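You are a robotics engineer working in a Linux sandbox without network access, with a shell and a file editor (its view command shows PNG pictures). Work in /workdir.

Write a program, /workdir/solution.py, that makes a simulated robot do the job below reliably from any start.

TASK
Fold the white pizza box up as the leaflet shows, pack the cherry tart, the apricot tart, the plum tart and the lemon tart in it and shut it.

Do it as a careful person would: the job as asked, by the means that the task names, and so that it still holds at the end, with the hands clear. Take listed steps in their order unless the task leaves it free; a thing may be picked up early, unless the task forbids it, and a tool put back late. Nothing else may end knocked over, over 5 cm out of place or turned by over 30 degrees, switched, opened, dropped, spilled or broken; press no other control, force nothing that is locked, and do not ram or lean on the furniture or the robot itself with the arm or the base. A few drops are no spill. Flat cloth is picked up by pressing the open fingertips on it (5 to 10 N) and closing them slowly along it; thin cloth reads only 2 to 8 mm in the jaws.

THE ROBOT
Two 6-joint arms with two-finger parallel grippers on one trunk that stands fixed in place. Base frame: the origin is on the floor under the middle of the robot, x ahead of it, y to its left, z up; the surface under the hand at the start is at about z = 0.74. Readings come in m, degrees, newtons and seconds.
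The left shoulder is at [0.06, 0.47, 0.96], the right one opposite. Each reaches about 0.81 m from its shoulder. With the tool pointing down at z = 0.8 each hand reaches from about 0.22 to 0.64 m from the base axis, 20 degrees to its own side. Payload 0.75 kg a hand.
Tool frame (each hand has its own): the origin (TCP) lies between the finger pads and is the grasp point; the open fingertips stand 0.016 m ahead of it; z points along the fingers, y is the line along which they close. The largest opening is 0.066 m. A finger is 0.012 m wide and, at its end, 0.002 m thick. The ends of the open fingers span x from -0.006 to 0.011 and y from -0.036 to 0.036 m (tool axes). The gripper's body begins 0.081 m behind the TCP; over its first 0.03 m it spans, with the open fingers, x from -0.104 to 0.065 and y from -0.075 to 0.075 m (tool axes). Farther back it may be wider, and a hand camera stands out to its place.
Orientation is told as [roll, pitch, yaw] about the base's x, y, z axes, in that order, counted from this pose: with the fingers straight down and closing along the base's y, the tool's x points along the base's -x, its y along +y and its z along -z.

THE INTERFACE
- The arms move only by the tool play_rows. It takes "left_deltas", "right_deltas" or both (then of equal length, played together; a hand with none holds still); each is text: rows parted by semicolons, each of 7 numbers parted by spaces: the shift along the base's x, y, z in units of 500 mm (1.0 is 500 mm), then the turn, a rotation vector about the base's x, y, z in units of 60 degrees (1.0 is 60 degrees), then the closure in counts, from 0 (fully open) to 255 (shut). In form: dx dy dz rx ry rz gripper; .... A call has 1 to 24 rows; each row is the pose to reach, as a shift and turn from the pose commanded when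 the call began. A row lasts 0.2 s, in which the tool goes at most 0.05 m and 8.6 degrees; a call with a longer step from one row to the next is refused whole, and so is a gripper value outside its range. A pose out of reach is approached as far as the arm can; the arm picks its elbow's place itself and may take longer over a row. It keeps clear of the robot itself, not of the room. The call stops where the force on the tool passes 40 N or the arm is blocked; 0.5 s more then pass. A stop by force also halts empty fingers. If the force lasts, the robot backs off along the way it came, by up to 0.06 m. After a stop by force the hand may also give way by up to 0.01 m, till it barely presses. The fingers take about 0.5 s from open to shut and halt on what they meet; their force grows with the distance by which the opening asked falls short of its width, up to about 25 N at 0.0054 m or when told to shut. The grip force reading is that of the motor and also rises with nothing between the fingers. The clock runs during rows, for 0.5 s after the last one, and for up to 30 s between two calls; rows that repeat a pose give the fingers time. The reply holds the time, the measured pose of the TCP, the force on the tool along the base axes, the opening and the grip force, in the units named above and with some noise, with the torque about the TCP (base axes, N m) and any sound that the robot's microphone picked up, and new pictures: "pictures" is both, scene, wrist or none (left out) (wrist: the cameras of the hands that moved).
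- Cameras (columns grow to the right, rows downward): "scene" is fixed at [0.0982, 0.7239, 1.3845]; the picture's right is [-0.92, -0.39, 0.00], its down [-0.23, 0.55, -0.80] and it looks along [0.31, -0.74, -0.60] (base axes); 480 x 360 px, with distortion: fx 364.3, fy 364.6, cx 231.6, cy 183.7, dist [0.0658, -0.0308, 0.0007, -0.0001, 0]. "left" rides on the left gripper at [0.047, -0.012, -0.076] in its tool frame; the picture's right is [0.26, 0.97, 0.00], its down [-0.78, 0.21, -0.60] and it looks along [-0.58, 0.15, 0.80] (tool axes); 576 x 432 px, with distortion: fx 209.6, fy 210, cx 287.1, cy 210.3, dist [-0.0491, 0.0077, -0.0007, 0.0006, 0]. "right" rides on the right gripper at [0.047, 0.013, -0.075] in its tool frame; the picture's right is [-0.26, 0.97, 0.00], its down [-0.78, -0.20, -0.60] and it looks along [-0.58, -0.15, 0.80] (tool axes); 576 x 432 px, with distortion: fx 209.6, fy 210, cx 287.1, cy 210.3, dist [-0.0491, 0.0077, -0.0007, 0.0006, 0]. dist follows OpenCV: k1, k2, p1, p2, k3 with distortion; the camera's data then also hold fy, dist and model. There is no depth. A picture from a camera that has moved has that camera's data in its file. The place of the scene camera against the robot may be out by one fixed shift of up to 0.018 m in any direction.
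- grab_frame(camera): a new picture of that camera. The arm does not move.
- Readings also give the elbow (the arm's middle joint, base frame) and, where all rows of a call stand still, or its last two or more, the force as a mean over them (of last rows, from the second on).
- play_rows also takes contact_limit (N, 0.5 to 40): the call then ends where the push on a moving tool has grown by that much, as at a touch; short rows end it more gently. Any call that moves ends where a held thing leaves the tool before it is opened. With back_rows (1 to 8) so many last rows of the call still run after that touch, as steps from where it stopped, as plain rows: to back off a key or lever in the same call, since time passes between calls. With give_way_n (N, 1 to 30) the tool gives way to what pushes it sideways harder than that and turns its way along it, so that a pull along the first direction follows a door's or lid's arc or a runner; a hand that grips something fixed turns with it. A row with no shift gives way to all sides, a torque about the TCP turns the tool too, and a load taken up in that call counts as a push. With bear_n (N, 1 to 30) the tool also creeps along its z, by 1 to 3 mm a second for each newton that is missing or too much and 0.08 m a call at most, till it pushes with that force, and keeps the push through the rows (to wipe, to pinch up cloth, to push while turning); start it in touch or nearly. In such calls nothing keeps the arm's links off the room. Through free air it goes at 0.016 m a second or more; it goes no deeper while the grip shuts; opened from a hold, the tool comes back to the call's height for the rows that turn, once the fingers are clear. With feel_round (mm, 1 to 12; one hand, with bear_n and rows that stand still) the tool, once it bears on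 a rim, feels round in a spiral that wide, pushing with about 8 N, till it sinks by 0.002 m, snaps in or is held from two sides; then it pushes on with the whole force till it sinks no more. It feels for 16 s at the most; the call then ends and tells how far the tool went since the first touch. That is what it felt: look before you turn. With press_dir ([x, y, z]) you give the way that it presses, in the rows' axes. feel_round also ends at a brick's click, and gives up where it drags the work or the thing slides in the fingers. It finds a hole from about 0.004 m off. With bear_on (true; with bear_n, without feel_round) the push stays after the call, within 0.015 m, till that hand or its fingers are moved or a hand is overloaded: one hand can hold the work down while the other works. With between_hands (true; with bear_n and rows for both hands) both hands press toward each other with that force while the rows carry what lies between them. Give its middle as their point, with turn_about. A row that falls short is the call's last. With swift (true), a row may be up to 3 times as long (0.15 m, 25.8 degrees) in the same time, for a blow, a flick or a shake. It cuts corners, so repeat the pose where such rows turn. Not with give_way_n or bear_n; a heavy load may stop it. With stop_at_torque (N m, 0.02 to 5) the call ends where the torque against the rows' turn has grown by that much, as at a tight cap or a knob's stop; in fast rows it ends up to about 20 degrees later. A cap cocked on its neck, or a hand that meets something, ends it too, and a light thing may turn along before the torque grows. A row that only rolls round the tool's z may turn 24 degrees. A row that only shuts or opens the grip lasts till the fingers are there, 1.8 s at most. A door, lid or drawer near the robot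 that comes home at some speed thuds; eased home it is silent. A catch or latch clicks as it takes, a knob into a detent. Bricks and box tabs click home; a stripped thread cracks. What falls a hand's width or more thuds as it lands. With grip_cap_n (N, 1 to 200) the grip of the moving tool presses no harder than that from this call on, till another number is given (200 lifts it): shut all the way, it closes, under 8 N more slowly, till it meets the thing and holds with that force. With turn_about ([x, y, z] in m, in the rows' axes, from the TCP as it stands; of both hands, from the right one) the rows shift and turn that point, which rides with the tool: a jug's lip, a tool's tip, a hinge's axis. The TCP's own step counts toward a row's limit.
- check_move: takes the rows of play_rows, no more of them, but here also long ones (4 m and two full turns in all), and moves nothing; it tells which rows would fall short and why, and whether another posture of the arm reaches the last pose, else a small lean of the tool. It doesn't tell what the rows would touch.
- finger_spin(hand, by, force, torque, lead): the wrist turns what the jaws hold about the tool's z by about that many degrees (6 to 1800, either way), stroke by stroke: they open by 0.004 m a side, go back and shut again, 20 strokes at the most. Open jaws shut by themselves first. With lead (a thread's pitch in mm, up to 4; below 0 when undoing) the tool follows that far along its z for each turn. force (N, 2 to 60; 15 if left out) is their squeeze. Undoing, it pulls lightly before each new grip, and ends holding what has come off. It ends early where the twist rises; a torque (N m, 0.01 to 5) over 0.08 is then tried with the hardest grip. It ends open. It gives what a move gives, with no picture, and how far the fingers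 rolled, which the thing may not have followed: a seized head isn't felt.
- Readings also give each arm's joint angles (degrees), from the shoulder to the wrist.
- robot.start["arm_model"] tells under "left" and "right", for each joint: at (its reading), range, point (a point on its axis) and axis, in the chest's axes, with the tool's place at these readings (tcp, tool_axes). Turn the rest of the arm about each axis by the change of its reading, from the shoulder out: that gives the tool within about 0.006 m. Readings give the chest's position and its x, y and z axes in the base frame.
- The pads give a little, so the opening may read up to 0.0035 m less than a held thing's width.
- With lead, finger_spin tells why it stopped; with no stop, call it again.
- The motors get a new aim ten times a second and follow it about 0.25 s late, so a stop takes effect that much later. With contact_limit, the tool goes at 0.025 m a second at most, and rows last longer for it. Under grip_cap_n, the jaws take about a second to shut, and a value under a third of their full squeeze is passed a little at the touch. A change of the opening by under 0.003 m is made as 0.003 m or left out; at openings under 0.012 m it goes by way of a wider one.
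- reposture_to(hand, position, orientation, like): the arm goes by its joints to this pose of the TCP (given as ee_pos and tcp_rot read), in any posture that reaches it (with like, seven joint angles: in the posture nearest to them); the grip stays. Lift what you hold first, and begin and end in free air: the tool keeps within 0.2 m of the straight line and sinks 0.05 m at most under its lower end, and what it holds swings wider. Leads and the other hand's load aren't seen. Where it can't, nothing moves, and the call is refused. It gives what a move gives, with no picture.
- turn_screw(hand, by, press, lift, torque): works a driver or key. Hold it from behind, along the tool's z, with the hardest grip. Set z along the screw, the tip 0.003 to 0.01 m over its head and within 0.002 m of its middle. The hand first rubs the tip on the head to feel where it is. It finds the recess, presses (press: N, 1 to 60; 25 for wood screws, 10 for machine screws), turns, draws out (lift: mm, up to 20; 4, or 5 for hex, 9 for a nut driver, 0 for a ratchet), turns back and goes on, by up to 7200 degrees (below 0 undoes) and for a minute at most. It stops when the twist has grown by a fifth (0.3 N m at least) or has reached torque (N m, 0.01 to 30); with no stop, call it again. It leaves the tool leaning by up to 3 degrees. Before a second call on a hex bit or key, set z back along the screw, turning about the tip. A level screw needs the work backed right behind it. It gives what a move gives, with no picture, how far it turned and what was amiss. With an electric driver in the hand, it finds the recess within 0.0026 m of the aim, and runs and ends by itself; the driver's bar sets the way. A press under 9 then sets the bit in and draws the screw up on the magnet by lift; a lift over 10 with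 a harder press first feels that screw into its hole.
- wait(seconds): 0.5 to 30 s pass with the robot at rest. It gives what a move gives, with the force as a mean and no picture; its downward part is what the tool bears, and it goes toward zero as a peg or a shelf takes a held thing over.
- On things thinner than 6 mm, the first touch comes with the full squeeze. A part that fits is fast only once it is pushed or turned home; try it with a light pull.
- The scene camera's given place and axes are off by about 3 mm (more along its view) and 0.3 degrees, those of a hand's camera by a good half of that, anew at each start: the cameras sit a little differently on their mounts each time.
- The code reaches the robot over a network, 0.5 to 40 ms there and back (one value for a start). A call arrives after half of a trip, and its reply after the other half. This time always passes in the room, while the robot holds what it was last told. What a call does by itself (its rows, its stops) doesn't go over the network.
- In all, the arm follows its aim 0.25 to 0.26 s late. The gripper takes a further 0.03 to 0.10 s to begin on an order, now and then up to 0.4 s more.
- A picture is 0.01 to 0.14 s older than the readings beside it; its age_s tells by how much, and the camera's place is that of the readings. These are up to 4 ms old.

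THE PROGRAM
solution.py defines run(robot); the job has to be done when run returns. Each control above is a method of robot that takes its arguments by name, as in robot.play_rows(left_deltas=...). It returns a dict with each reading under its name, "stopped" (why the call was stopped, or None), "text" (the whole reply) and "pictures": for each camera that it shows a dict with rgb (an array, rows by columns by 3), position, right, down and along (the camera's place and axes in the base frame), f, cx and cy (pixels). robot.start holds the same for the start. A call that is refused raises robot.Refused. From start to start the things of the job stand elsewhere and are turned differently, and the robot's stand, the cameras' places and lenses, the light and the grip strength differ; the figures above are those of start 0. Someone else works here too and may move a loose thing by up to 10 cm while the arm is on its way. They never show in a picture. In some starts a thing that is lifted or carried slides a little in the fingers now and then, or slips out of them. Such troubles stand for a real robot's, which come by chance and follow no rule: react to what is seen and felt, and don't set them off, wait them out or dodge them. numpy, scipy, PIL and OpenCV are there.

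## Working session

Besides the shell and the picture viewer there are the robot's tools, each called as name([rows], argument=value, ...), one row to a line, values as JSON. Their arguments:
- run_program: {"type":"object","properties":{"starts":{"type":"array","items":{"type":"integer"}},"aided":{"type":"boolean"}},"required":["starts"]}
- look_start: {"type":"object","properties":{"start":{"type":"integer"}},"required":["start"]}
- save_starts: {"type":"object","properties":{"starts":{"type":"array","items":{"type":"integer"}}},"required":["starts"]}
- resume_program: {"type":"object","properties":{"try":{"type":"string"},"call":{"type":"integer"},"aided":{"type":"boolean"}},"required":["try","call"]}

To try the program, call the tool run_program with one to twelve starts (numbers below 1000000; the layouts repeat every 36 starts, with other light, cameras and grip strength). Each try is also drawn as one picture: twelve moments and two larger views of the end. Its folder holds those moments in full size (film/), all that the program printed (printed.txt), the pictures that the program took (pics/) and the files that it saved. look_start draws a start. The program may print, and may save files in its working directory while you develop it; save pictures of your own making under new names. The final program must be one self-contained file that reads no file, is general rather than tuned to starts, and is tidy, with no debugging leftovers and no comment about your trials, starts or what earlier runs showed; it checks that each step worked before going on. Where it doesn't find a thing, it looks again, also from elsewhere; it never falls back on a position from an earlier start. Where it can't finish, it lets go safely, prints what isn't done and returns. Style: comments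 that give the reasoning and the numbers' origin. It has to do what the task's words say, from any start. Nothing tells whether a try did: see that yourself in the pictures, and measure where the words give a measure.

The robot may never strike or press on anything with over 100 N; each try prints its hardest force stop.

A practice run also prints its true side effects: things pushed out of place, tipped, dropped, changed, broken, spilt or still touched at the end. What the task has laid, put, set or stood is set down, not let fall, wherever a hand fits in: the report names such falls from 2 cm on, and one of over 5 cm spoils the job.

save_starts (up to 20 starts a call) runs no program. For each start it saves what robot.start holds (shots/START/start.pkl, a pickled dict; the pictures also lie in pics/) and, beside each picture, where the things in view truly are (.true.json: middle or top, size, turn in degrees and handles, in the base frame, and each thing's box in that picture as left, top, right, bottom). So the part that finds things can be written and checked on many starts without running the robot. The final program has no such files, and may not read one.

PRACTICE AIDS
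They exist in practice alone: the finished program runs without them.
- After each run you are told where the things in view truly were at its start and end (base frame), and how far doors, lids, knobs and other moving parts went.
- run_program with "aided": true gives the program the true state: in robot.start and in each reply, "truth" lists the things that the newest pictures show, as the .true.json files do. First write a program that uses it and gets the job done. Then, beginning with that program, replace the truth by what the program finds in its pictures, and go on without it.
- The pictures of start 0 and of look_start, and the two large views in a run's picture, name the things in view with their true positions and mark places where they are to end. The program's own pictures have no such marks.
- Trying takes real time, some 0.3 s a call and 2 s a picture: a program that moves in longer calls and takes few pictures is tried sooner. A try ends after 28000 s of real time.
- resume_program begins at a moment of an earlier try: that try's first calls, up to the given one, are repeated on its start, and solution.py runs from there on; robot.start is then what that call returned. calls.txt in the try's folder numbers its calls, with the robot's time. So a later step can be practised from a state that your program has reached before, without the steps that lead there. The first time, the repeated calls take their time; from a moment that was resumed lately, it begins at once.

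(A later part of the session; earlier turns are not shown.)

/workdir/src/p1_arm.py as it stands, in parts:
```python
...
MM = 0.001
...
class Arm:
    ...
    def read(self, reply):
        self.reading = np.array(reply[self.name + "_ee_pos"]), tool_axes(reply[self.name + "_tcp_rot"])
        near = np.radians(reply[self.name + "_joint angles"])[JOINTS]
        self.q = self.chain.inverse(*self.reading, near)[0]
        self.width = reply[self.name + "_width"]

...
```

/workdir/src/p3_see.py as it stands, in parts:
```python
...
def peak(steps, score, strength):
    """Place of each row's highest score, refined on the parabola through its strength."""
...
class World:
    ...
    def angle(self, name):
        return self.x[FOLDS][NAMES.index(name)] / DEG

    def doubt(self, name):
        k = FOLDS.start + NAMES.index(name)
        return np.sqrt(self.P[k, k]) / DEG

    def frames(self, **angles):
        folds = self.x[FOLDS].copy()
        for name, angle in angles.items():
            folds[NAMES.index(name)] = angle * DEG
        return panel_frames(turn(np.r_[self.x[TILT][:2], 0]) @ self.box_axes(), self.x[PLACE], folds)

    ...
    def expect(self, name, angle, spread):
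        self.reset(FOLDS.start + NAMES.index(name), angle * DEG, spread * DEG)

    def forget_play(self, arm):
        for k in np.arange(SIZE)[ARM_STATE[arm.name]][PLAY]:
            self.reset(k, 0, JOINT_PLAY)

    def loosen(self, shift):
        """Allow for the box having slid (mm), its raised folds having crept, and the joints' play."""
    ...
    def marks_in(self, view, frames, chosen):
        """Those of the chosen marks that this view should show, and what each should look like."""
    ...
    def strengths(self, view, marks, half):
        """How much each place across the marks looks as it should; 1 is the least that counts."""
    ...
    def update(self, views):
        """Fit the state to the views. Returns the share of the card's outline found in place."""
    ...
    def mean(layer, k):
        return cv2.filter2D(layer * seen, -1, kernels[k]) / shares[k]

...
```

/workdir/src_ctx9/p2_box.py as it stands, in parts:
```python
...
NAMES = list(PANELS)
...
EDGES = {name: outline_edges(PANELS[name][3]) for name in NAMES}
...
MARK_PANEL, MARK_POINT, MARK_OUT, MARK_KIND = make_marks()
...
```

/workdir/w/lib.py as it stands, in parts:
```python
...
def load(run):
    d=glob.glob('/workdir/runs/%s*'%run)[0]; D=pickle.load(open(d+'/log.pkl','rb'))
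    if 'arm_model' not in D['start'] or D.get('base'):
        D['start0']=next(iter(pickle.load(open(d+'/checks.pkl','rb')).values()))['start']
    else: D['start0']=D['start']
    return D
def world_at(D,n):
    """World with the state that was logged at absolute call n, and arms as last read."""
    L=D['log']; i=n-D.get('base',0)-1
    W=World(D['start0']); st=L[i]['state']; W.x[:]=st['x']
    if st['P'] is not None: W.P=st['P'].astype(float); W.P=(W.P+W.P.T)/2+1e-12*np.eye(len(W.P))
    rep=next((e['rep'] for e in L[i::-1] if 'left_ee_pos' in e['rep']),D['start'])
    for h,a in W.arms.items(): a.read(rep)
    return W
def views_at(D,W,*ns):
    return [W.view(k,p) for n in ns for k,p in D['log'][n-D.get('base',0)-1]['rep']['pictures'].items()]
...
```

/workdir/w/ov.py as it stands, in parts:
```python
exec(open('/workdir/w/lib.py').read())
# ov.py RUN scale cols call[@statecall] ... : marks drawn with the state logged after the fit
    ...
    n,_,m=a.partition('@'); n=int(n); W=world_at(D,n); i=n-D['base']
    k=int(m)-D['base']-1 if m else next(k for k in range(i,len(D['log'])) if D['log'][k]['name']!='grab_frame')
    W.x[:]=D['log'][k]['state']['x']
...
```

View /workdir/w/a.png

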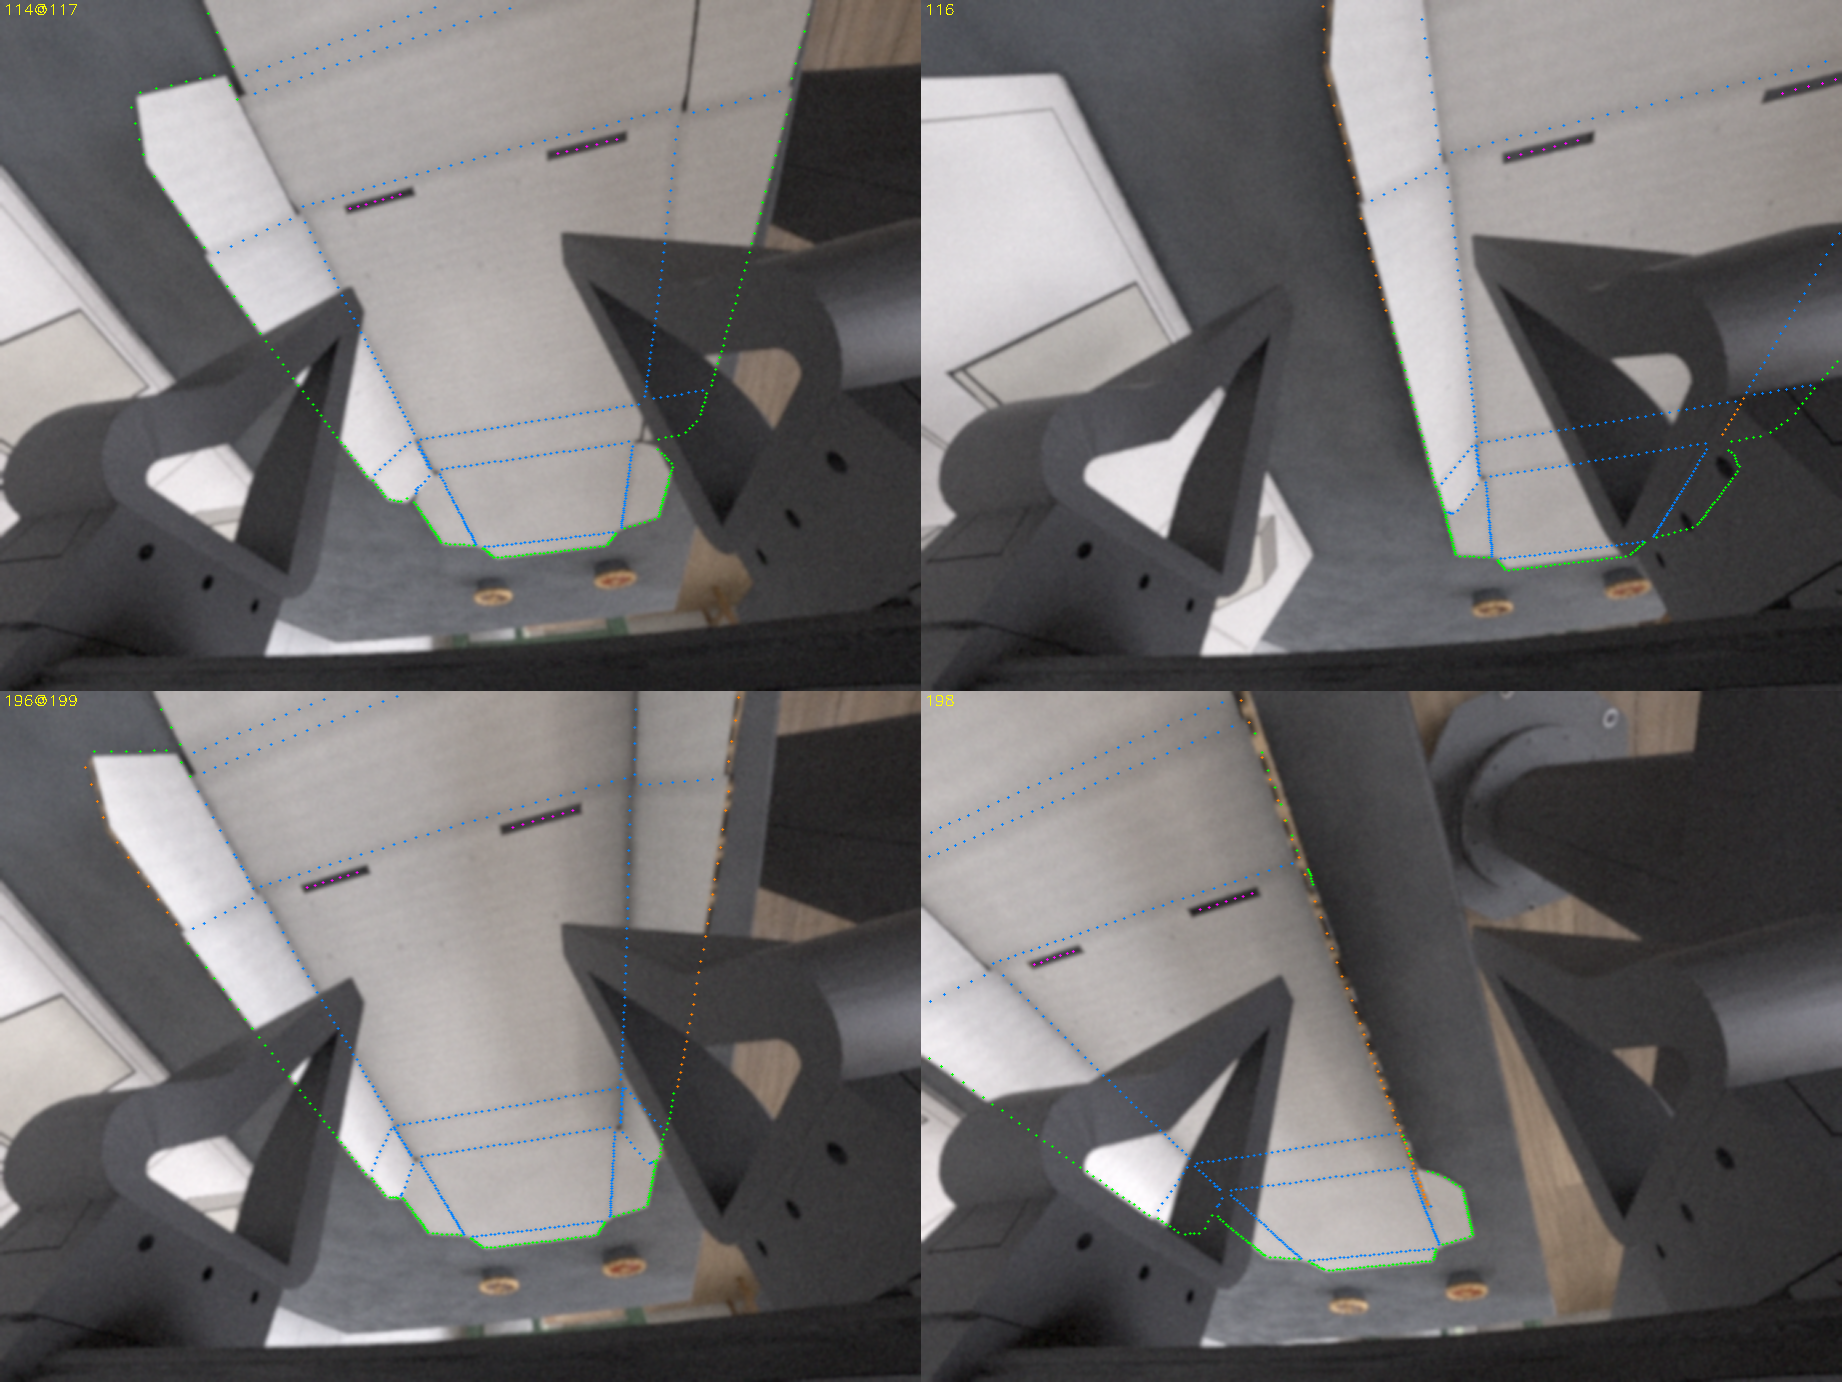

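```bash
cd /workdir && cat > w/res.py <<'E'
exec(open('/workdir/w/lib.py').read())
import collections
R=collections.defaultdict(list); qs=[]
def edge_of(k,pt):
    st,al,out,ln=EDGES[NAMES[k]]; d=np.abs(((pt[:2]-st)*out).sum(1)); return int(d.argmin())
for run in sys.argv[1:]:
  D=load(run); L=D['log']; i=0
  while i<len(L)-1:
    if L[i]['name']!='grab_frame' or 'observe' not in L[i]['tag']: i+=1; continue
    j=i
    while j<len(L) and L[j]['name']=='grab_frame': j+=1
    if j>=len(L): break
    n=i+1+D['base']; V=[]
    if 'measure' in L[i]['tag']: W0=world_at(D,n-2); V=views_at(D,W0,n-2)
    W=world_at(D,n); V+=views_at(D,W,*range(n,n+j-i))
    for v in V:
        if v.arm: v.arm=W.arms[v.arm.name]
    T={t['name']:t for e in L[:j] for t in e['rep'].get('truth') or []}
    W.x[:]=L[j]['state']['x']; W.loosen(1.5)
    for k,nm in enumerate(NAMES[1:],1):
        if W.doubt(nm)>3: W.expect(nm,W.angle(nm),2)
    if 'fly' in L[j]['tag']:
        for a in W.arms.values(): W.forget_play(a)
    q=W.update(V); qs.append(q); i=j
    if q<0.4: continue
    for v in V:
        if not v.arm: continue
        fr=W.frames(); m=W.marks_in(v,fr,np.ones(len(MARK_PANEL),bool))
        steps,st,us=W.strengths(v,m,5); off,ok=peak(steps,st*(st>1),st); sc=np.linalg.norm(m['slope'],axis=1)*MM
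        for a in np.nonzero(us.all(1)&(sc>0.7))[0]:
            k=m['panel'][a]; Rk,t=fr[NAMES[k]]; loc=Rk.T@(m['points'][a]-t)
            e=edge_of(k,loc) if k else 0; out=Rk@np.r_[EDGES[NAMES[k]][2][e],0] if k else Rk[:,1]
            gain=m['slope'][a]@out*MM
            if abs(gain)<0.5*sc[a]: continue
            kind='slot' if m['slot'][a] else 'clear' if m['clear'][a] else 'band' if m['band'][a] else 'line' if m['line'][a] else 'step'
            nm=NAMES[k]; mid=EDGES[nm][0][e]+EDGES[nm][1][e]*EDGES[nm][3][e]/2
            R[(nm.rstrip('+-'),int(abs(mid[0])/MM),int(mid[1]/MM),kind,'flat' if Rk[2,2]>0.97 else 'up')].append((off[a]/gain if ok[a] else np.nan,gain))
print('q',np.round(np.percentile(qs,[0,10,50,90]),2))
for k in sorted(R):
    a=np.array(R[k]); f=np.isfinite(a[:,0])
    if len(a)>25: print(k,len(a),'found %.2f'%f.mean(),'mm %.1f +-%.1f'%(np.median(a[f,0]),1.5*np.median(np.abs(a[f,0]-np.median(a[f,0])))) if f.any() else '','px/mm %.1f'%np.median(a[:,1]))
E
python3 w/res.py 092
```

```text
q [0.08 0.51 0.61 0.77]
('back', 0, 96, 'line', 'flat') 793 found 0.99 mm 0.3 +-1.0 px/mm 0.5
('back', 91, 120, 'clear', 'flat') 39 found 1.00 mm -0.2 +-0.2 px/mm 2.3
('back', 91, 120, 'step', 'flat') 137 found 0.98 mm 0.9 +-1.9 px/mm 0.7
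('back ear', 94, 120, 'clear', 'flat') 32 found 1.00 mm -0.2 +-0.2 px/mm 2.6
('back ear', 94, 120, 'step', 'up') 126 found 0.96 mm -1.0 +-0.9 px/mm 0.6
('back ear', 111, 147, 'clear', 'flat') 36 found 1.00 mm 2.0 +-0.7 px/mm 0.5
('back ear', 111, 147, 'step', 'up') 30 found 0.97 mm 0.5 +-2.4 px/mm 0.9
('back ear', 116, 93, 'line', 'flat') 111 found 0.95 mm 0.3 +-0.8 px/mm 0.6
('back ear', 116, 93, 'line', 'up') 101 found 0.83 mm -0.0 +-1.2 px/mm 0.5
('back ear', 133, 137, 'clear', 'flat') 35 found 1.00 mm -0.0 +-0.5 px/mm 0.6
('back ear', 133, 137, 'clear', 'up') 49 found 1.00 mm 0.3 +-0.3 px/mm 0.8
('back ear', 133, 137, 'step', 'up') 34 found 0.97 mm -0.1 +-2.5 px/mm 0.9
('back ear', 138, 110, 'clear', 'flat') 48 found 1.00 mm -0.4 +-0.2 px/mm 0.8
('back ear', 138, 110, 'clear', 'up') 92 found 0.99 mm 0.1 +-0.3 px/mm 0.8
('flap', 0, 327, 'line', 'flat') 131 found 0.94 mm 0.5 +-0.5 px/mm 1.6
('flap', 0, 367, 'clear', 'flat') 63 found 1.00 mm -0.0 +-0.1 px/mm 1.5
('flap', 77, 347, 'clear', 'flat') 84 found 1.00 mm -0.0 +-0.6 px/mm 0.9
('floor', 0, -96, 'slot', 'flat') 453 found 1.00 mm -0.0 +-0.1 px/mm 1.4
('front', 0, -96, 'line', 'flat') 1035 found 0.82 mm -0.0 +-1.0 px/mm 1.5
('front', 91, -120, 'clear', 'flat') 39 found 0.90 mm 1.7 +-0.2 px/mm 1.4
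('front', 91, -120, 'step', 'flat') 68 found 1.00 mm -0.6 +-1.2 px/mm 1.1
('front ear', 94, -123, 'step', 'up') 120 found 1.00 mm -0.8 +-1.3 px/mm 1.0
('front ear', 111, -154, 'clear', 'flat') 35 found 1.00 mm 0.2 +-0.7 px/mm 1.0
('front ear', 111, -154, 'clear', 'up') 69 found 1.00 mm -0.8 +-0.4 px/mm 2.0
('front ear', 111, -154, 'step', 'up') 35 found 0.94 mm -0.5 +-1.3 px/mm 1.5
('front ear', 115, -93, 'line', 'flat') 99 found 1.00 mm 0.4 +-0.8 px/mm 1.6
('front ear', 115, -93, 'line', 'up') 163 found 0.91 mm 0.4 +-0.6 px/mm 1.5
('front ear', 133, -143, 'band', 'up') 44 found 1.00 mm -0.8 +-0.8 px/mm 1.9
('front ear', 137, -112, 'band', 'up') 61 found 1.00 mm 0.0 +-0.1 px/mm 1.5
('front ear', 137, -112, 'clear', 'flat') 83 found 0.99 mm -0.1 +-0.2 px/mm 1.5
('front ear', 137, -112, 'clear', 'up') 73 found 1.00 mm -0.1 +-0.2 px/mm 1.5
('inner', 0, -199, 'clear', 'flat') 252 found 1.00 mm -0.0 +-0.1 px/mm 1.4
('inner', 0, -151, 'line', 'flat') 622 found 0.97 mm -0.3 +-0.7 px/mm 1.9
('inner', 87, -175, 'clear', 'flat') 188 found 1.00 mm 0.1 +-0.4 px/mm 1.0
('lid', 0, 144, 'line', 'flat') 779 found 1.00 mm 0.3 +-1.1 px/mm 0.4
('side', 91, 0, 'line', 'flat') 610 found 0.85 mm -0.4 +-0.7 px/mm 1.4
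('side', 91, 0, 'step', 'up') 471 found 0.99 mm -0.7 +-0.9 px/mm 0.8
('side', 139, 0, 'band', 'up') 33 found 0.88 mm -0.1 +-0.2 px/mm 1.4
('side', 139, 0, 'clear', 'flat') 270 found 1.00 mm 0.1 +-0.2 px/mm 1.2
('side', 139, 0, 'clear', 'up') 318 found 0.99 mm 0.2 +-0.2 px/mm 1.0
('top', 0, -144, 'line', 'flat') 715 found 0.98 mm 0.9 +-0.6 px/mm 1.9
('wing', 86, 234, 'line', 'flat') 601 found 0.97 mm -0.1 +-1.4 px/mm 0.8
('wing', 105, 159, 'clear', 'flat') 36 found 1.00 mm 0.0 +-0.3 px/mm 0.6
('wing', 106, 312, 'clear', 'flat') 56 found 1.00 mm 0.3 +-0.2 px/mm 0.9
('wing', 119, 180, 'clear', 'flat') 78 found 1.00 mm 0.3 +-0.5 px/mm 0.6
('wing', 127, 248, 'clear', 'flat') 93 found 1.00 mm 0.0 +-0.1 px/mm 0.7
```

```bash
cd /workdir; wc -l src/*.py; cat src/p5_fold.py
```

```text
  181 src/p1_arm.py
  124 src/p2_box.py
  469 src/p3_see.py
  270 src/p4_move.py
  298 src/p5_fold.py
  465 src/p6_job.py
   86 src/z_dbg.py
 1893 total


# ---------------------------------------------------------------------------------------------
# Working on one crease. A crease keeps about 0.63 of the farthest bend that it has had, less
# 10 degrees (measured), so a wall stands upright only after a bend to about 160 degrees.

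def springback(farthest):
    return 0.63 * farthest - 10


class Crease:
    """A hand at work across a crease, with one finger inside it and one outside.

    Places are (inward of the crease, over the table); a positive tilt leans the hand over the box.
    """

    def __init__(self, hand, name, along=0.0):
        self.hand, self.world, self.name = hand, hand.world, name
        _, point, axis, outline = PANELS[name]
        self.out = np.cross(UP, axis)
        self.place = point / MM + np.abs(axis) * along
        self.length = np.median(np.sort((outline - point[:2]) @ self.out[:2])[-2:]) / MM
        self.dip = 2.1                  # how far the outer fingertip reaches down a flat wall's edge

    def outer(self, inward, z, tilt, width=0.0, ask=None, push=(0, 0)):
        """The pose with the outer fingertip at this place; push is (inward, down)."""
        world, out = self.world, self.world.towards(*self.out)
        across = out * cos(tilt) + UP * sin(tilt)
        usual = self.hand.pose(0, 0, 0, crosswise=abs(self.out[0]) > 0.5).axes[:, 1]
        tip = world.at(*self.place[:2], z + self.hand.level) - (out * inward + across * width / 2) * MM
        return Pose(tip, frame(out * sin(tilt) - UP * cos(tilt), across * np.sign(usual @ out)),
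                    width if ask is None else ask, -out * push[0] - UP * push[1])

    def inner(self, inset, rise, tilt, width, ask=None, press=0.0):
        """The pose with the inner fingertip inset from the crease and rise over the card."""
        return self.outer(inset - width * cos(tilt), CARD / MM + rise + width * sin(tilt), tilt, width, ask, (0, press))

    def on_wall(self, angle, r, tilt, ask, press=0.0):
        """The pose with the middle of the fingertips r up a wall that stands at this angle."""
        return self.outer(-r * cos(angle), CARD / MM / 2 + r * sin(angle), tilt, 0, ask, (0, press))

    def inner_tip(self):
        """Inset of the inner fingertip and its rise over the card, as read."""
        tip, axes = self.hand.here()[:2]
        across = axes[:, 1] * np.sign(axes[:, 1] @ self.world.towards(*self.out))
        local = self.world.local(tip - across * self.hand.width * MM / 2)
        return (self.place - local) @ self.out, local[2] - self.hand.level - CARD / MM

    def hover(self, angle):
        """Over the crease, with the open fingers either side of the wall's plan."""
        return self.inner(4, max(25, self.length * sin(angle) + 10), 0, min(self.length + 12, FULL_WIDTH))

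    def overlook(self):
        return self.outer(85, 80, 0, 0, FULL_WIDTH)

    def measure(self):
        """The wall's angle. From one place two angles can look alike, so it is seen from two."""
        hand = self.hand
        if hand.height < 90:
            hand.move(self.hover(90), stride=15)
        hand.arrive(self.overlook())
        earlier = hand.rig.views(hand.name)
        hand.arrive(self.hover(90))
        hand.rig.observe(hand.name, earlier=earlier)
        if self.world.doubt(self.name) > 6:
            raise Failed(f"the {self.name} can't be made out")
        return self.world.angle(self.name)

    def seat(self, angle, tilt, inset):
        """Set the inner fingertip by the crease and bring the outer finger up to the wall's edge."""
        hand, span = self.hand, self.length * cos(angle) + 3 * sin(angle) + inset
        wide, aim = self.length + 12, inset + 2
        hand.arrive(self.inner(aim, 12, tilt, span, wide), stride=15)
        hand.move(self.inner(aim, 0, tilt, span, wide, 6), stride=4, cap=FULL_GRIP)
        hand.level = np.clip(hand.level + self.inner_tip()[1], -6, 6)
        # pressed so lightly, the box slides until the edge and the crease just fit between the fingers
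        hand.move(self.inner(aim, 0, tilt, span, span + 5, 6), *[self.inner(aim, 0, tilt, span, span, 6)] * 2, stride=6)
        return self.inner_tip()[0], span

    def bite(self, angle, farthest=52):
        """Pinch a low wall between its edge and its crease and tilt the hand, so that the outer
        finger takes the edge along by friction. The grip stays under the inner fingertip's
        friction, lest that slide; the press eases off with the tilt, to stay under the force stop."""
        hand, start, reached = self.hand, -self.dip / self.length / DEG, 0
        inset, span = self.seat(angle, start, 0)
        self.world.expect(self.name, angle + 15, 16)
        hand.move(self.inner(inset, 0, start, span, span, 22), stride=6)
        hand.move(*[self.inner(inset, 0, start, span, 0, 22)] * 2, cap=11)
        least = 0.6 * span
        slid = least < hand.width < span - 4
        for tilt, cap, press in ((13, 12, 21), (22, 16, 20), (28, 19, 17), (farthest, 19, 16)):
            if hand.width > least:
                hand.move(self.inner(self.inner_tip()[0], 0, tilt, hand.width, 0, press), stride=5, cap=cap)
                reached = tilt if hand.width > least else reached
        # Too deep, the outer fingertip stands on the table and the inner one, unloaded, slides;
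        # too shallow, the outer one misses the edge.
        if reached < 20 and angle < 4:
            self.dip = np.clip(self.dip + (-0.6 if slid else 0.6), 0.7, 3.1)
        width, inset, wide = hand.width, self.inner_tip()[0], self.length + 10
        tilt = np.clip(springback(angle + reached), 0, 35)
        hand.move(self.inner(inset, 0, tilt + 5, width, 0, 14), *[self.inner(inset, 0, tilt + 5, width + 2, width + 4, 10)] * 2,
                  self.inner(inset + 1, 2, tilt, width + 4), *[self.inner(inset + 3, 3, tilt, wide)] * 2, stride=8)
        hand.move(self.inner(inset + 3, 6, 0, wide), self.hover(40), stride=12)

    def stand_up(self, angle, tilt):
        """Shut the jaws on a wall that slopes enough to rise between them, then tilt it farther."""
        hand = self.hand
        inset, span = self.seat(angle, 0, 2)
        self.world.expect(self.name, (angle + springback(86 + tilt)) / 2 + 5, 15)
        hand.move(self.inner(inset, 0, 0, span, span, 20), stride=6, cap=20)
        hand.move(*[self.inner(inset - 2, 0, 0, width, width - 3, 16) for width in np.linspace(span, 3, 10)],
                  *[self.inner(inset - 2, 0, 0, 2, 0, 16)] * 2, stride=6)
        self.check_grip()
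        inset, back = self.inner_tip()[0], springback(86 + tilt) - 77
        hand.move(self.inner(inset + 1, 0, tilt, 2, 0, 12), stride=10, cap=FULL_GRIP)
        hand.move(self.inner(inset, 0, back, 2, 0, 12), self.inner(inset + 4, 3, back, 14, 24),
                  self.on_wall(back + 83, self.length + 12, back, 24), stride=10)

    def overbend(self, angle):
        """Take the wall half way up, where the gripper's body clears the box at a tilt of 56."""
        hand, r = self.hand, self.length / 2 + 1
        tilt = min(angle - 77, 0)
        hand.move(self.on_wall(angle + 4, self.length + 12, tilt, 24), self.on_wall(angle + 4, r, tilt, 24), stride=10, cap=FULL_GRIP)
        self.world.expect(self.name, 75, 13)
        hand.move(*[self.on_wall(angle + 6, r, tilt, 0)] * 3)
        self.check_grip()
        hand.move(*[self.on_wall(85 + t, r, t, 0, 8) for t in (0, 8, 16, 24, 32, 40, 48, 52, 56, 56)], stride=10)
        hand.move(*[self.on_wall(85 + t, r, t, 0, 8) for t in (45, 30, 15, 0)], self.on_wall(78, r, -7, 0), stride=12)
        hand.move(*[self.on_wall(78, r, -7, 24)] * 2, self.on_wall(82, self.length + 12, -7, 24), stride=15)

    def press_over(self, angle):
        """Lay the flank of the shut fingers on the edge of a wall that is nearly upright and
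        press it right over. The push points downward, so the box needs no holding."""
        def over(angle, press=0.0):
            flank = max(51, angle - 90)     # the flank is 21 degrees off the fingers' axis
            inward = -self.length * cos(angle) - 1.4 * sin(angle) - 11 * sin(flank) - 1.7
            return self.outer(inward, self.length * sin(angle) - 1.4 * cos(angle) - 11 * cos(flank) + 2.4, 30, push=(0, press))

        self.hand.move(over(angle).raised(30), over(angle).raised(10), stride=20, cap=FULL_GRIP)
        self.world.expect(self.name, 85, 13)
        self.hand.move(over(angle), over(angle, 7), stride=5)
        self.hand.move(*[over(a, 7) for a in np.linspace(angle, 161, 12)[1:]], stride=8)
        self.hand.move(*[over(a, 2) for a in np.linspace(161, 95, 6)], over(85).raised(8), over(85).raised(30), stride=15)

    def check_grip(self):
        if not 1.2 < self.hand.width < 5:
            raise Failed(f"the {self.name} is not between the fingers")

    def set_to(self, rest):
        """Bend the wall in stages, each chosen by the angle seen, until it rests at this angle."""
        self.hand.fly(self.overlook().raised(30))
        for _ in range(9):
            angle = self.measure()
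            if angle >= rest:
                self.hand.rise(100)
                return
            if angle < 30:
                self.bite(max(angle, 0), 52 if rest > 20 else 38)
            elif angle < 58:
                self.stand_up(angle, 48 if rest > 50 else 8)
            elif angle < 75.5:
                self.overbend(angle)
            else:
                self.press_over(angle)
        raise Failed(f"the {self.name} does not stay up")


def swing_ear(hand, end, s, start, farthest, rest):
    """Swing an ear in with the shut fingers, half way up it, until it rests at this angle."""
    world, name = hand.world, named(end + " ear", s)
    e, r, lean = (-1, 43, 25) if end == "front" else (1, 38, -32)

    def at(angle, r=r):
        hinge = 91.5 + 25 / np.tan(world.angle(named("side", s)) * DEG)
        return hand.pose(s * (hinge - r * sin(angle)), e * (93.2 + r * cos(angle)), 22.5, lean)

    for _ in range(3):
        if world.doubt(name) < 6 and world.angle(name) >= rest:
            return
        first = min(start, world.angle(name) - 32)
        hand.move(at(first, r + 4).raised(55), at(first, r + 4))
        world.expect(name, 60, 25)
        hand.move(*[at(a) for a in np.linspace(first + 15, farthest, 11)], stride=12)
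        hand.arrive(*[at(a) for a in np.linspace(farthest, 50, 6)], at(50).raised(55), at(75, 20).raised(60), stride=20)
        hand.rig.observe(hand.name)
        farthest += 3
    if world.doubt(name) > 6 or world.angle(name) < rest:
        raise Failed(f"the {name} does not stay in")


class Hem(Crease):
    """The front wall with its narrow top and its inner wall, which fold over the front ears.
    The other hand pins the floor meanwhile."""

    def __init__(self, hand):
        super().__init__(hand, "front")

    def crease_top(self):
        """Slide the jaws over the lifted inner wall up to the narrow top, bend that by 110
        degrees, and with the same grip lift the front wall far enough for a finger to go under."""
        hand, at = self.hand, self.outer
        hand.move(at(-120, 70, -20, 30), cap=FULL_GRIP)
        hand.arrive(at(-116, 20, -55, 30), stride=20)
        hand.rig.observe(hand.name)
        hand.guide(at(-114, 6, -55, 30), gain=(0.8, 0.8))
        hand.guide(at(-112, 5, -55, 30), at(-94, 5, -55, 30))
        self.world.expect("front", 12, 10)
        self.world.expect("top", 35, 25)
        self.world.expect("inner", 9, 6)
        hand.guide(at(-75, 14, -55, 30, push=(1, -1.5)), at(-52, 19, -52, 30, push=(2, -2)))
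        hand.guide(at(-45, 17, -50, 16, push=(1, -2)))
        hand.guide(*[at(-44.5, 17, -50, 2, 0, (0, -2))] * 3, gain=(0, 0))
        self.check_grip()
        hand.guide(at(-46.5, 11, -20, 2, 0, (-1, 3)), at(-48.5, 5, 10, 2, 0, (0, 5)), at(-48.5, 4, 35, 2, 0, (0, 7)), gain=(0, 0))
        self.check_grip()

        def lifted(angle, force, ask=0):
            return at(-48.5 * cos(angle), 2.5 + 48.5 * sin(angle), min(angle - 20, 15), 2, ask, (force * sin(angle), -force * cos(angle)))

        hand.guide(at(-48.5, 4, -10, 2, 0, (0, 3)), gain=(0, 0))
        hand.bias = hand.bias / 2
        hand.guide(*[lifted(angle, min(angle / 4, 4)) for angle in range(10, 51, 10)])
        free = lifted(25, 0, 24)
        hand.guide(lifted(35, 0), lifted(25, 0), free, free, gain=(0, 0))
        hand.arrive(at(-60, 100, 5, 2, 24), stride=15)
        self.world.expect("front", 23, 6)

    def clasp(self, wall, hem, r, push, d=36):
        """The pose with the outer fingertip r up the front wall and the inner one d along the
        inner wall; hem is the sum of the top's and the inner wall's angles."""
        def along(angle):
            return np.array([-cos(angle), sin(angle)])

        top = np.interp(hem, (66, 100, 130, 160, 180), (59, 83, 92, 95, 75))   # its share, as measured
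        inner = 48 * along(wall) + 6.8 * along(wall + top) + d * along(wall + hem) - 1.4 * along(wall + hem + 90)
        outer = (inner[1] if r is None else r) * along(wall) - 1.4 * along(wall + 90)
        gap = inner - outer
        return self.outer(outer[0], outer[1] + 1.4, -np.arctan2(gap[1], gap[0]) / DEG, np.linalg.norm(gap), push=push)

    def roll_over(self):
        """Raise the front wall with the lower finger, fold the hem over with the upper one, and
        go down astride it until the inner wall stands on the floor."""
        hand, at, clasp = self.hand, self.outer, self.clasp

        def arc(angle):
            return at(-40 * cos(angle) - 1.4 * sin(angle), 1.4 + 40 * sin(angle) - 1.4 * cos(angle), -62, FULL_WIDTH,
                      push=(4.2 * sin(angle), -4.2 * cos(angle)))

        hand.move(at(-100, 110, -20, FULL_WIDTH), cap=FULL_GRIP)
        hand.arrive(at(-110, 44, -62, FULL_WIDTH), stride=20)
        hand.guide(at(-76, 25, -62, FULL_WIDTH), at(-58, 14, -62, FULL_WIDTH), at(-38, 10, -62, FULL_WIDTH), gain=(0, 0.5))
        for name, angle, spread in (("front", 55, 20), ("top", 62, 8), ("inner", 50, 28)):
            self.world.expect(name, angle, spread)
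        for angles in (range(24, 61, 6), (66, 72), (76, 80)):
            hand.guide(*map(arc, angles), gain=(0.8, 0.5))
        # The hem bears on the ears and so draws the sides upright, but it also pushes the ears
        # inward, where they would prop it. Eased once, it lets them spring back.
        for stretch in ([(80, 40, (4, 0))] * 3 + [(80, 66, (4, 0))], [(82, 75, (2, 3)), (82, 85, (2, 3))],
                        [(84, 92, (0, 5)), (84, 100, (0, 5)), (86, 108, (0, 6))],
                        [(86, 100, (2, 2)), (86, 90, (2, 2)), (86, 80, (4, 0)), (86, 70, (4, 0))],
                        [(86, 85, (2, 3)), (87, 92, (0, 5)), (87, 100, (0, 5)), (87, 108, (0, 5))]):
            hand.guide(*[clasp(wall, hem, 39, push) for wall, hem, push in stretch], gain=(0.6, 0))
        for hem, d in ((125, 36), (140, 37), (152, 38), (164, 40)):
            hand.guide(clasp(89, hem - 6, None, (0, 6), d), clasp(89, hem, None, (0, 6), d), stride=5, gain=(0.5, 0))
        hand.guide(*[clasp(89, 178, None, (0, 4), 41).opened(0)] * 4, gain=(0, 0))

    def lock(self):
        """With the hem pinched: ease the grip, so that the tabs can drop, and draw them down."""
        hand = self.hand
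        if not 6.5 < hand.width < 12:
            raise Failed("the hem is not folded between the fingers")
        for name, angle in (("front", 89.5), ("top", 80), ("inner", 100)):
            self.world.expect(name, angle, 4)
        for s in SIDES:
            self.world.expect(named("side", s), 88.7, 1)
            self.world.expect(named("front ear", s), 89.5, 1)
        pose = hand.here()
        for cap in (13, 7, 5, 4):
            hand.move(*[pose] * 3, cap=cap)
        for down in (2, 4, 6):
            if hand.rig.clicks < 2:
                hand.move(*[pose.raised(-down).pressing(3)] * 3, stride=4)
        pose = hand.here().opened(24)
        hand.move(pose, pose, pose.raised(60), stride=15, cap=FULL_GRIP)

    def press_home(self):
        """Press on the top, with the fingertips across it lest they wedge into a crease. More
        than about 20 N there would tip the box."""
        hand = self.hand
        pose = hand.pose(0, -93, 52.5, opening=30, crosswise=True)
        hand.fly(pose.raised(55))
        hand.arrive(pose.raised(12))
        hand.rig.observe(hand.name)
        pose = hand.pose(0, -93, 52.5, opening=30, crosswise=True)
        hand.move(pose.raised(3), pose.pressing(6), *[pose.pressing(14)] * 2, stride=4)
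        hand.move(pose, pose.raised(50), stride=15)
        self.world.expect("top", 88, 4)
        self.world.expect("inner", 92, 4)
```

```bash
cd /workdir; cat src/p4_move.py
```

```text
# ---------------------------------------------------------------------------------------------
# Moving. Paths are laid out for the true fingertips, turned into joint angles, and sent with
# the lead that the soft joints need.

class Failed(Exception):
    """A move ended early, or a step did not have the effect that it should."""


class Pose(NamedTuple):
    tip: np.ndarray                     # middle of the fingertips
    axes: np.ndarray
    opening: float = 0.0                # mm
    push: np.ndarray = np.zeros(3)      # force of the fingertips on the work

    def shifted(self, shift):
        return self._replace(tip=self.tip + shift)

    def raised(self, mm):
        return self._replace(tip=self.tip + UP * mm * MM, push=np.zeros(3))

    def backed(self, mm):
        return self._replace(tip=self.tip - self.axes[:, 2] * mm * MM, push=np.zeros(3))

    def opened(self, mm):
        return self._replace(opening=mm)

    def pressing(self, newtons):
        return self._replace(push=-UP * newtons)


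USUAL = np.array([45, 35, 90, 0, 50, 30]) * DEG     # elbow up, wrist unflipped, for either arm
FULL_GRIP = 200                                     # lifts the cap on the grip
LOCKED = 0.42       # share of the outline in place: a right fit gives about 0.7, a wrong one 0.2


def frame(z, y):
    """Tool axes with z as given and y as near to the given one as can be."""
    z = unit(z)
    y = unit(y - z * np.dot(y, z))
    return np.column_stack([np.cross(y, z), y, z])


def between(a, b, t):
    return a[0] + (b[0] - a[0]) * t, turn(turn_of(b[1] @ a[1].T) * t) @ a[1]


def steps_apart(a, b, stride, swing):
    return max(np.linalg.norm(b[0] - a[0]) / stride, np.linalg.norm(turn_of(b[1] @ a[1].T)) / swing)


class Hand:
    """The moves of one hand. Lengths are in millimetres, angles in degrees."""

    def __init__(self, rig, name):
        self.rig, self.name, self.world, self.arm = rig, name, rig.world, rig.world.arms[name]
        self.side = 1 if name == "left" else -1
        self.level = 0.0                # how much too high the fingertips read, found by touch
        self.bias = np.zeros(3)         # see guide

    @property
    def width(self):
        return self.arm.width / MM

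    @property
    def height(self):
        return (self.arm.tip_pose()[0][2] - TABLE) / MM - self.level

    def here(self):
        return Pose(*self.arm.tip_pose(), self.arm.opening)

    def pose(self, x, y, z, lean=0.0, opening=0.0, crosswise=False):
        """A pose in the box's frame; with a lean the fingers point toward the lid's end.

        The jaws close along y, or crosswise along x with the camera on the hand's own side.
        """
        world = self.world
        across = world.towards(self.side, 0) if crosswise else world.towards(0, world.sense)
        return Pose(world.at(x, y, z + self.level), frame(world.towards(0, sin(lean), -cos(lean)), across), opening)

    def reaching(self, point, z, lean, opening=0.0):
        """A pose over a point of the table with the fingers leaning straight away from the shoulder."""
        away = unit(np.r_[point[:2] - self.arm.chain.point[0][:2], 0])
        return Pose(np.r_[point[:2], TABLE + (z + self.level) * MM],
                    frame(away * sin(lean) - UP * cos(lean), np.cross(UP, away)), opening)

    def posture(self, pose):
        """Joint angles for a pose, as near to the usual ones as can be; None if out of reach."""
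        solutions = [self.arm.joints_for(pose.tip, pose.axes, USUAL + [0, 0, 0, 0, 0, roll * DEG]) for roll in (0, -90, 90)]
        return min((q for q, miss in solutions if miss < MM), key=lambda q: np.abs(q - USUAL).sum(), default=None)

    def ease(self, pose):
        """Degrees to spare from a stretched elbow, where the joints' friction alone reads as
        40 N, and from a straight wrist, where the arm can't follow a row."""
        q = self.posture(pose)
        return -90 if q is None else min(q[2] / DEG - 55, q[4] / DEG - 8, 6)

    def best_lean(self, *spots):
        """The lean nearest to 15 degrees that is easy at all these (point, height)."""
        return max((15, 20, 10, 26, 4, 32, 38, 45), key=lambda lean: min(self.ease(self.reaching(*spot, lean)) for spot in spots))

    def track(self, path, stride):
        """(joint angles, opening, push) for each row along straight lines through the poses."""
        arm = self.arm
        q, last, rows = arm.goal, Pose(*arm.tip_pose(arm.goal), push=arm.push), []
        for pose in path:
            change = pose.push - last.push
            parts = int(max(steps_apart(last, pose, stride * MM, min(6, 0.7 * stride) * DEG), np.linalg.norm(change) / 6)) + 1
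            for k in range(1, parts + 1):
                q, miss = arm.joints_for(*between(last, pose, k / parts), q)
                if miss > MM:
                    raise Failed(f"a pose is out of the {self.name} hand's reach")
                rows.append((q, pose.opening, last.push + change * k / parts))
            last = pose
        return rows

    def move(self, *path, stride=30, cap=None):
        """Go through the poses, stride at most in a row; cap limits the grip from now on."""
        self.rig.move({self: path}, stride, cap)

    def arrive(self, *path, stride=30):
        """Move through free air, and take what the joints fell short by into their lead."""
        self.move(*path, stride=stride)
        self.arm.learn()
        self.bias = np.zeros(3)

    def guide(self, *path, stride=8, gain=(0.6, 0.5)):
        """Move against the card's spring. What the hand misses its aim by, level and upright,
        goes into its next move with these gains."""
        self.move(*[pose.shifted(self.bias) for pose in path], stride=stride)
        self.bias = self.bias + (path[-1].tip - self.here().tip) * np.repeat(gain, (2, 1))

    def rise(self, z):
        if self.height < z - 15:
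            self.move(self.here().raised(z - self.height))

    def fly(self, pose):
        """Go by the joints to a pose high up; afterwards the commanded pose is known exactly."""
        self.rise(min(110, (pose.tip[2] - TABLE) / MM))
        self.world.forget_play(self.arm)
        arm, q = self.arm, self.posture(pose)
        if q is None:
            raise Failed(f"a pose is out of the {self.name} hand's reach")
        way = np.clip((q - arm.q) / (0.3 * DEG), -1, 1)
        p, R = arm.chain.forward(q + arm.lead(q, way))[:2]
        reply = self.rig.call("reposture_to", hand=self.name, position=p.tolist(), like=np.degrees(np.insert(q, 2, 0)).tolist(),
                              orientation=Rotation.from_matrix(R @ DOWNWARD).as_euler("xyz", degrees=True).tolist())
        arm.goal, arm.way, arm.sent, arm.push = q, way, (p, R), np.zeros(3)
        self.rig.check(reply, [self])

    def park(self):
        """Wait out at the side, high over the tarts and looking down on them."""
        self.rise(self.world.top() + 50)
        self.fly(self.reaching(np.array([0.43, self.side * 0.43]), 260, 0))

    def withdraw(self):
        """Let go of whatever is held or pressed, and draw back along the fingers."""
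        pose = self.here().opened(min(self.width + 16, FULL_WIDTH) if self.width > 1 else 0)
        self.move(pose, pose, pose.raised(3), stride=10, cap=FULL_GRIP)
        if self.height < 90:
            self.move(pose.raised(3).backed(45), stride=15)
            self.rise(110)

    def hold(self, x, y, lean, newtons):
        """Pin the box's floor to the table with the shut fingertips."""
        if self.arm.push.any():
            return
        self.fly(self.pose(x, y, 120, lean))
        self.arrive(self.pose(x, y, 70, lean), self.pose(x, y, 13, lean))
        self.move(self.pose(x, y, CARD / MM, lean).pressing(6), stride=5)
        self.move(self.here().pressing(newtons), stride=5)

    def unhold(self):
        self.move(self.here(), self.here().raised(100), stride=20)


class Rig:
    """Both hands, the cameras, and what they have shown."""

    def __init__(self, robot):
        self.robot = robot
        self.world = World(robot.start)
        self.hands = {name: Hand(self, name) for name in HANDS}
        self.tarts = {}                 # name -> (middle, its spread)
        self.clicks = 0

    def call(self, control, **arguments):
        try:
            reply = getattr(self.robot, control)(**arguments)
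        except self.robot.Refused as refusal:
            raise Failed(f"the robot refused a move: {refusal}") from None
        for arm in self.world.arms.values():
            arm.read(reply)
        self.clicks += str(reply.get("heard")).count("click")
        return reply

    def check(self, reply, hands):
        if reply["stopped"] or "out of reach" in reply["text"]:
            for hand in hands:
                hand.arm.halt(np.array(reply[hand.name + "_wrist_force"]))
            raise Failed(reply["stopped"] or "a row fell short")

    def move(self, paths, stride=30, cap=None):
        """Play the paths (hand -> poses) together; the shorter one waits at its end.

        Each joint is led by its friction while it turns. The lead is taken back in two last
        rows, so that a hand at rest presses with just what its lag is worth.
        """
        tracks = {hand: hand.track(path, stride) for hand, path in paths.items()}
        rows = {hand: [] for hand in tracks}
        for hand in tracks:
            hand.arm.way = np.zeros(6)
        for i in range(max(map(len, tracks.values())) + 2):
            legs = {hand: (rows[hand][-1][0] if i else hand.arm.sent,
                           hand.arm.command(*track[min(i, len(track) - 1)], gliding=i <= len(track)))
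                    for hand, track in tracks.items()}
            parts = int(max(steps_apart(a, b, 0.048, 8.3 * DEG) for a, b in legs.values())) + 1
            for hand, (a, b) in legs.items():
                closure = int(np.clip(round(255 * (1 - hand.arm.opening / FULL_WIDTH)), 0, 255))
                rows[hand] += [(between(a, b, k / parts), closure) for k in range(1, parts + 1)]
        for first in range(0, max(map(len, rows.values())), 24):
            arguments = {} if cap is None else {"grip_cap_n": cap}
            for hand in rows:
                (p0, R0), chunk = hand.arm.sent, rows[hand][first:first + 24]
                arguments[hand.name + "_deltas"] = "; ".join(
                    " ".join(f"{v:.6f}" for v in np.r_[(p - p0) / 0.5, turn_of(R @ R0.T) / (60 * DEG)]) + f" {closure}"
                    for (p, R), closure in chunk)
            reply = self.call("play_rows", **arguments)
            for hand in rows:
                hand.arm.sent = rows[hand][first:first + 24][-1][0]
            self.check(reply, rows)

    def views(self, *cameras):
        return [self.world.view(name, self.robot.grab_frame(camera=name)["pictures"][name]) for name in cameras]

    def note_tarts(self, views):
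        """A sighting replaces what is known if it is sharper, or if the tart has plainly moved."""
        for view in views:
            for name, (middle, spread) in find_tarts(view).items():
                known, doubt = self.tarts.get(name, (middle, np.inf))
                if spread < doubt or np.linalg.norm(middle - known) > 2 * (spread + doubt):
                    self.tarts[name] = middle, spread

    def observe(self, *cameras, earlier=()):
        """Take pictures and correct what is believed, by them and by views taken just before."""
        world, views = self.world, [*earlier, *self.views(*cameras)]
        world.loosen(4)
        before = world.x.copy(), world.P.copy()
        if world.fit(views) < LOCKED:
            world.x[:], world.P = before
            raise Failed("the box is not where it was")
        self.note_tarts(views)
        return views

    def locate(self, views, guesses, shift):
        """Fit the box from each guess (x, y, yaw) and keep the best fit, if it is a good one."""
        world, fits = self.world, []
        x, P = world.x.copy(), world.P.copy()
        for guess in guesses:
            world.x[:], world.P = x, P.copy()
            world.place(*guess, shift, 3)
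            fits.append((world.fit(views), world.x.copy(), world.P))
        share, *best = max(fits, key=lambda fit: fit[0])
        world.x[:], world.P = best if share > LOCKED else (x, P)
        for view in views:
            world.aim(view)
        if share > LOCKED:
            self.note_tarts(views)
        return share > LOCKED
```

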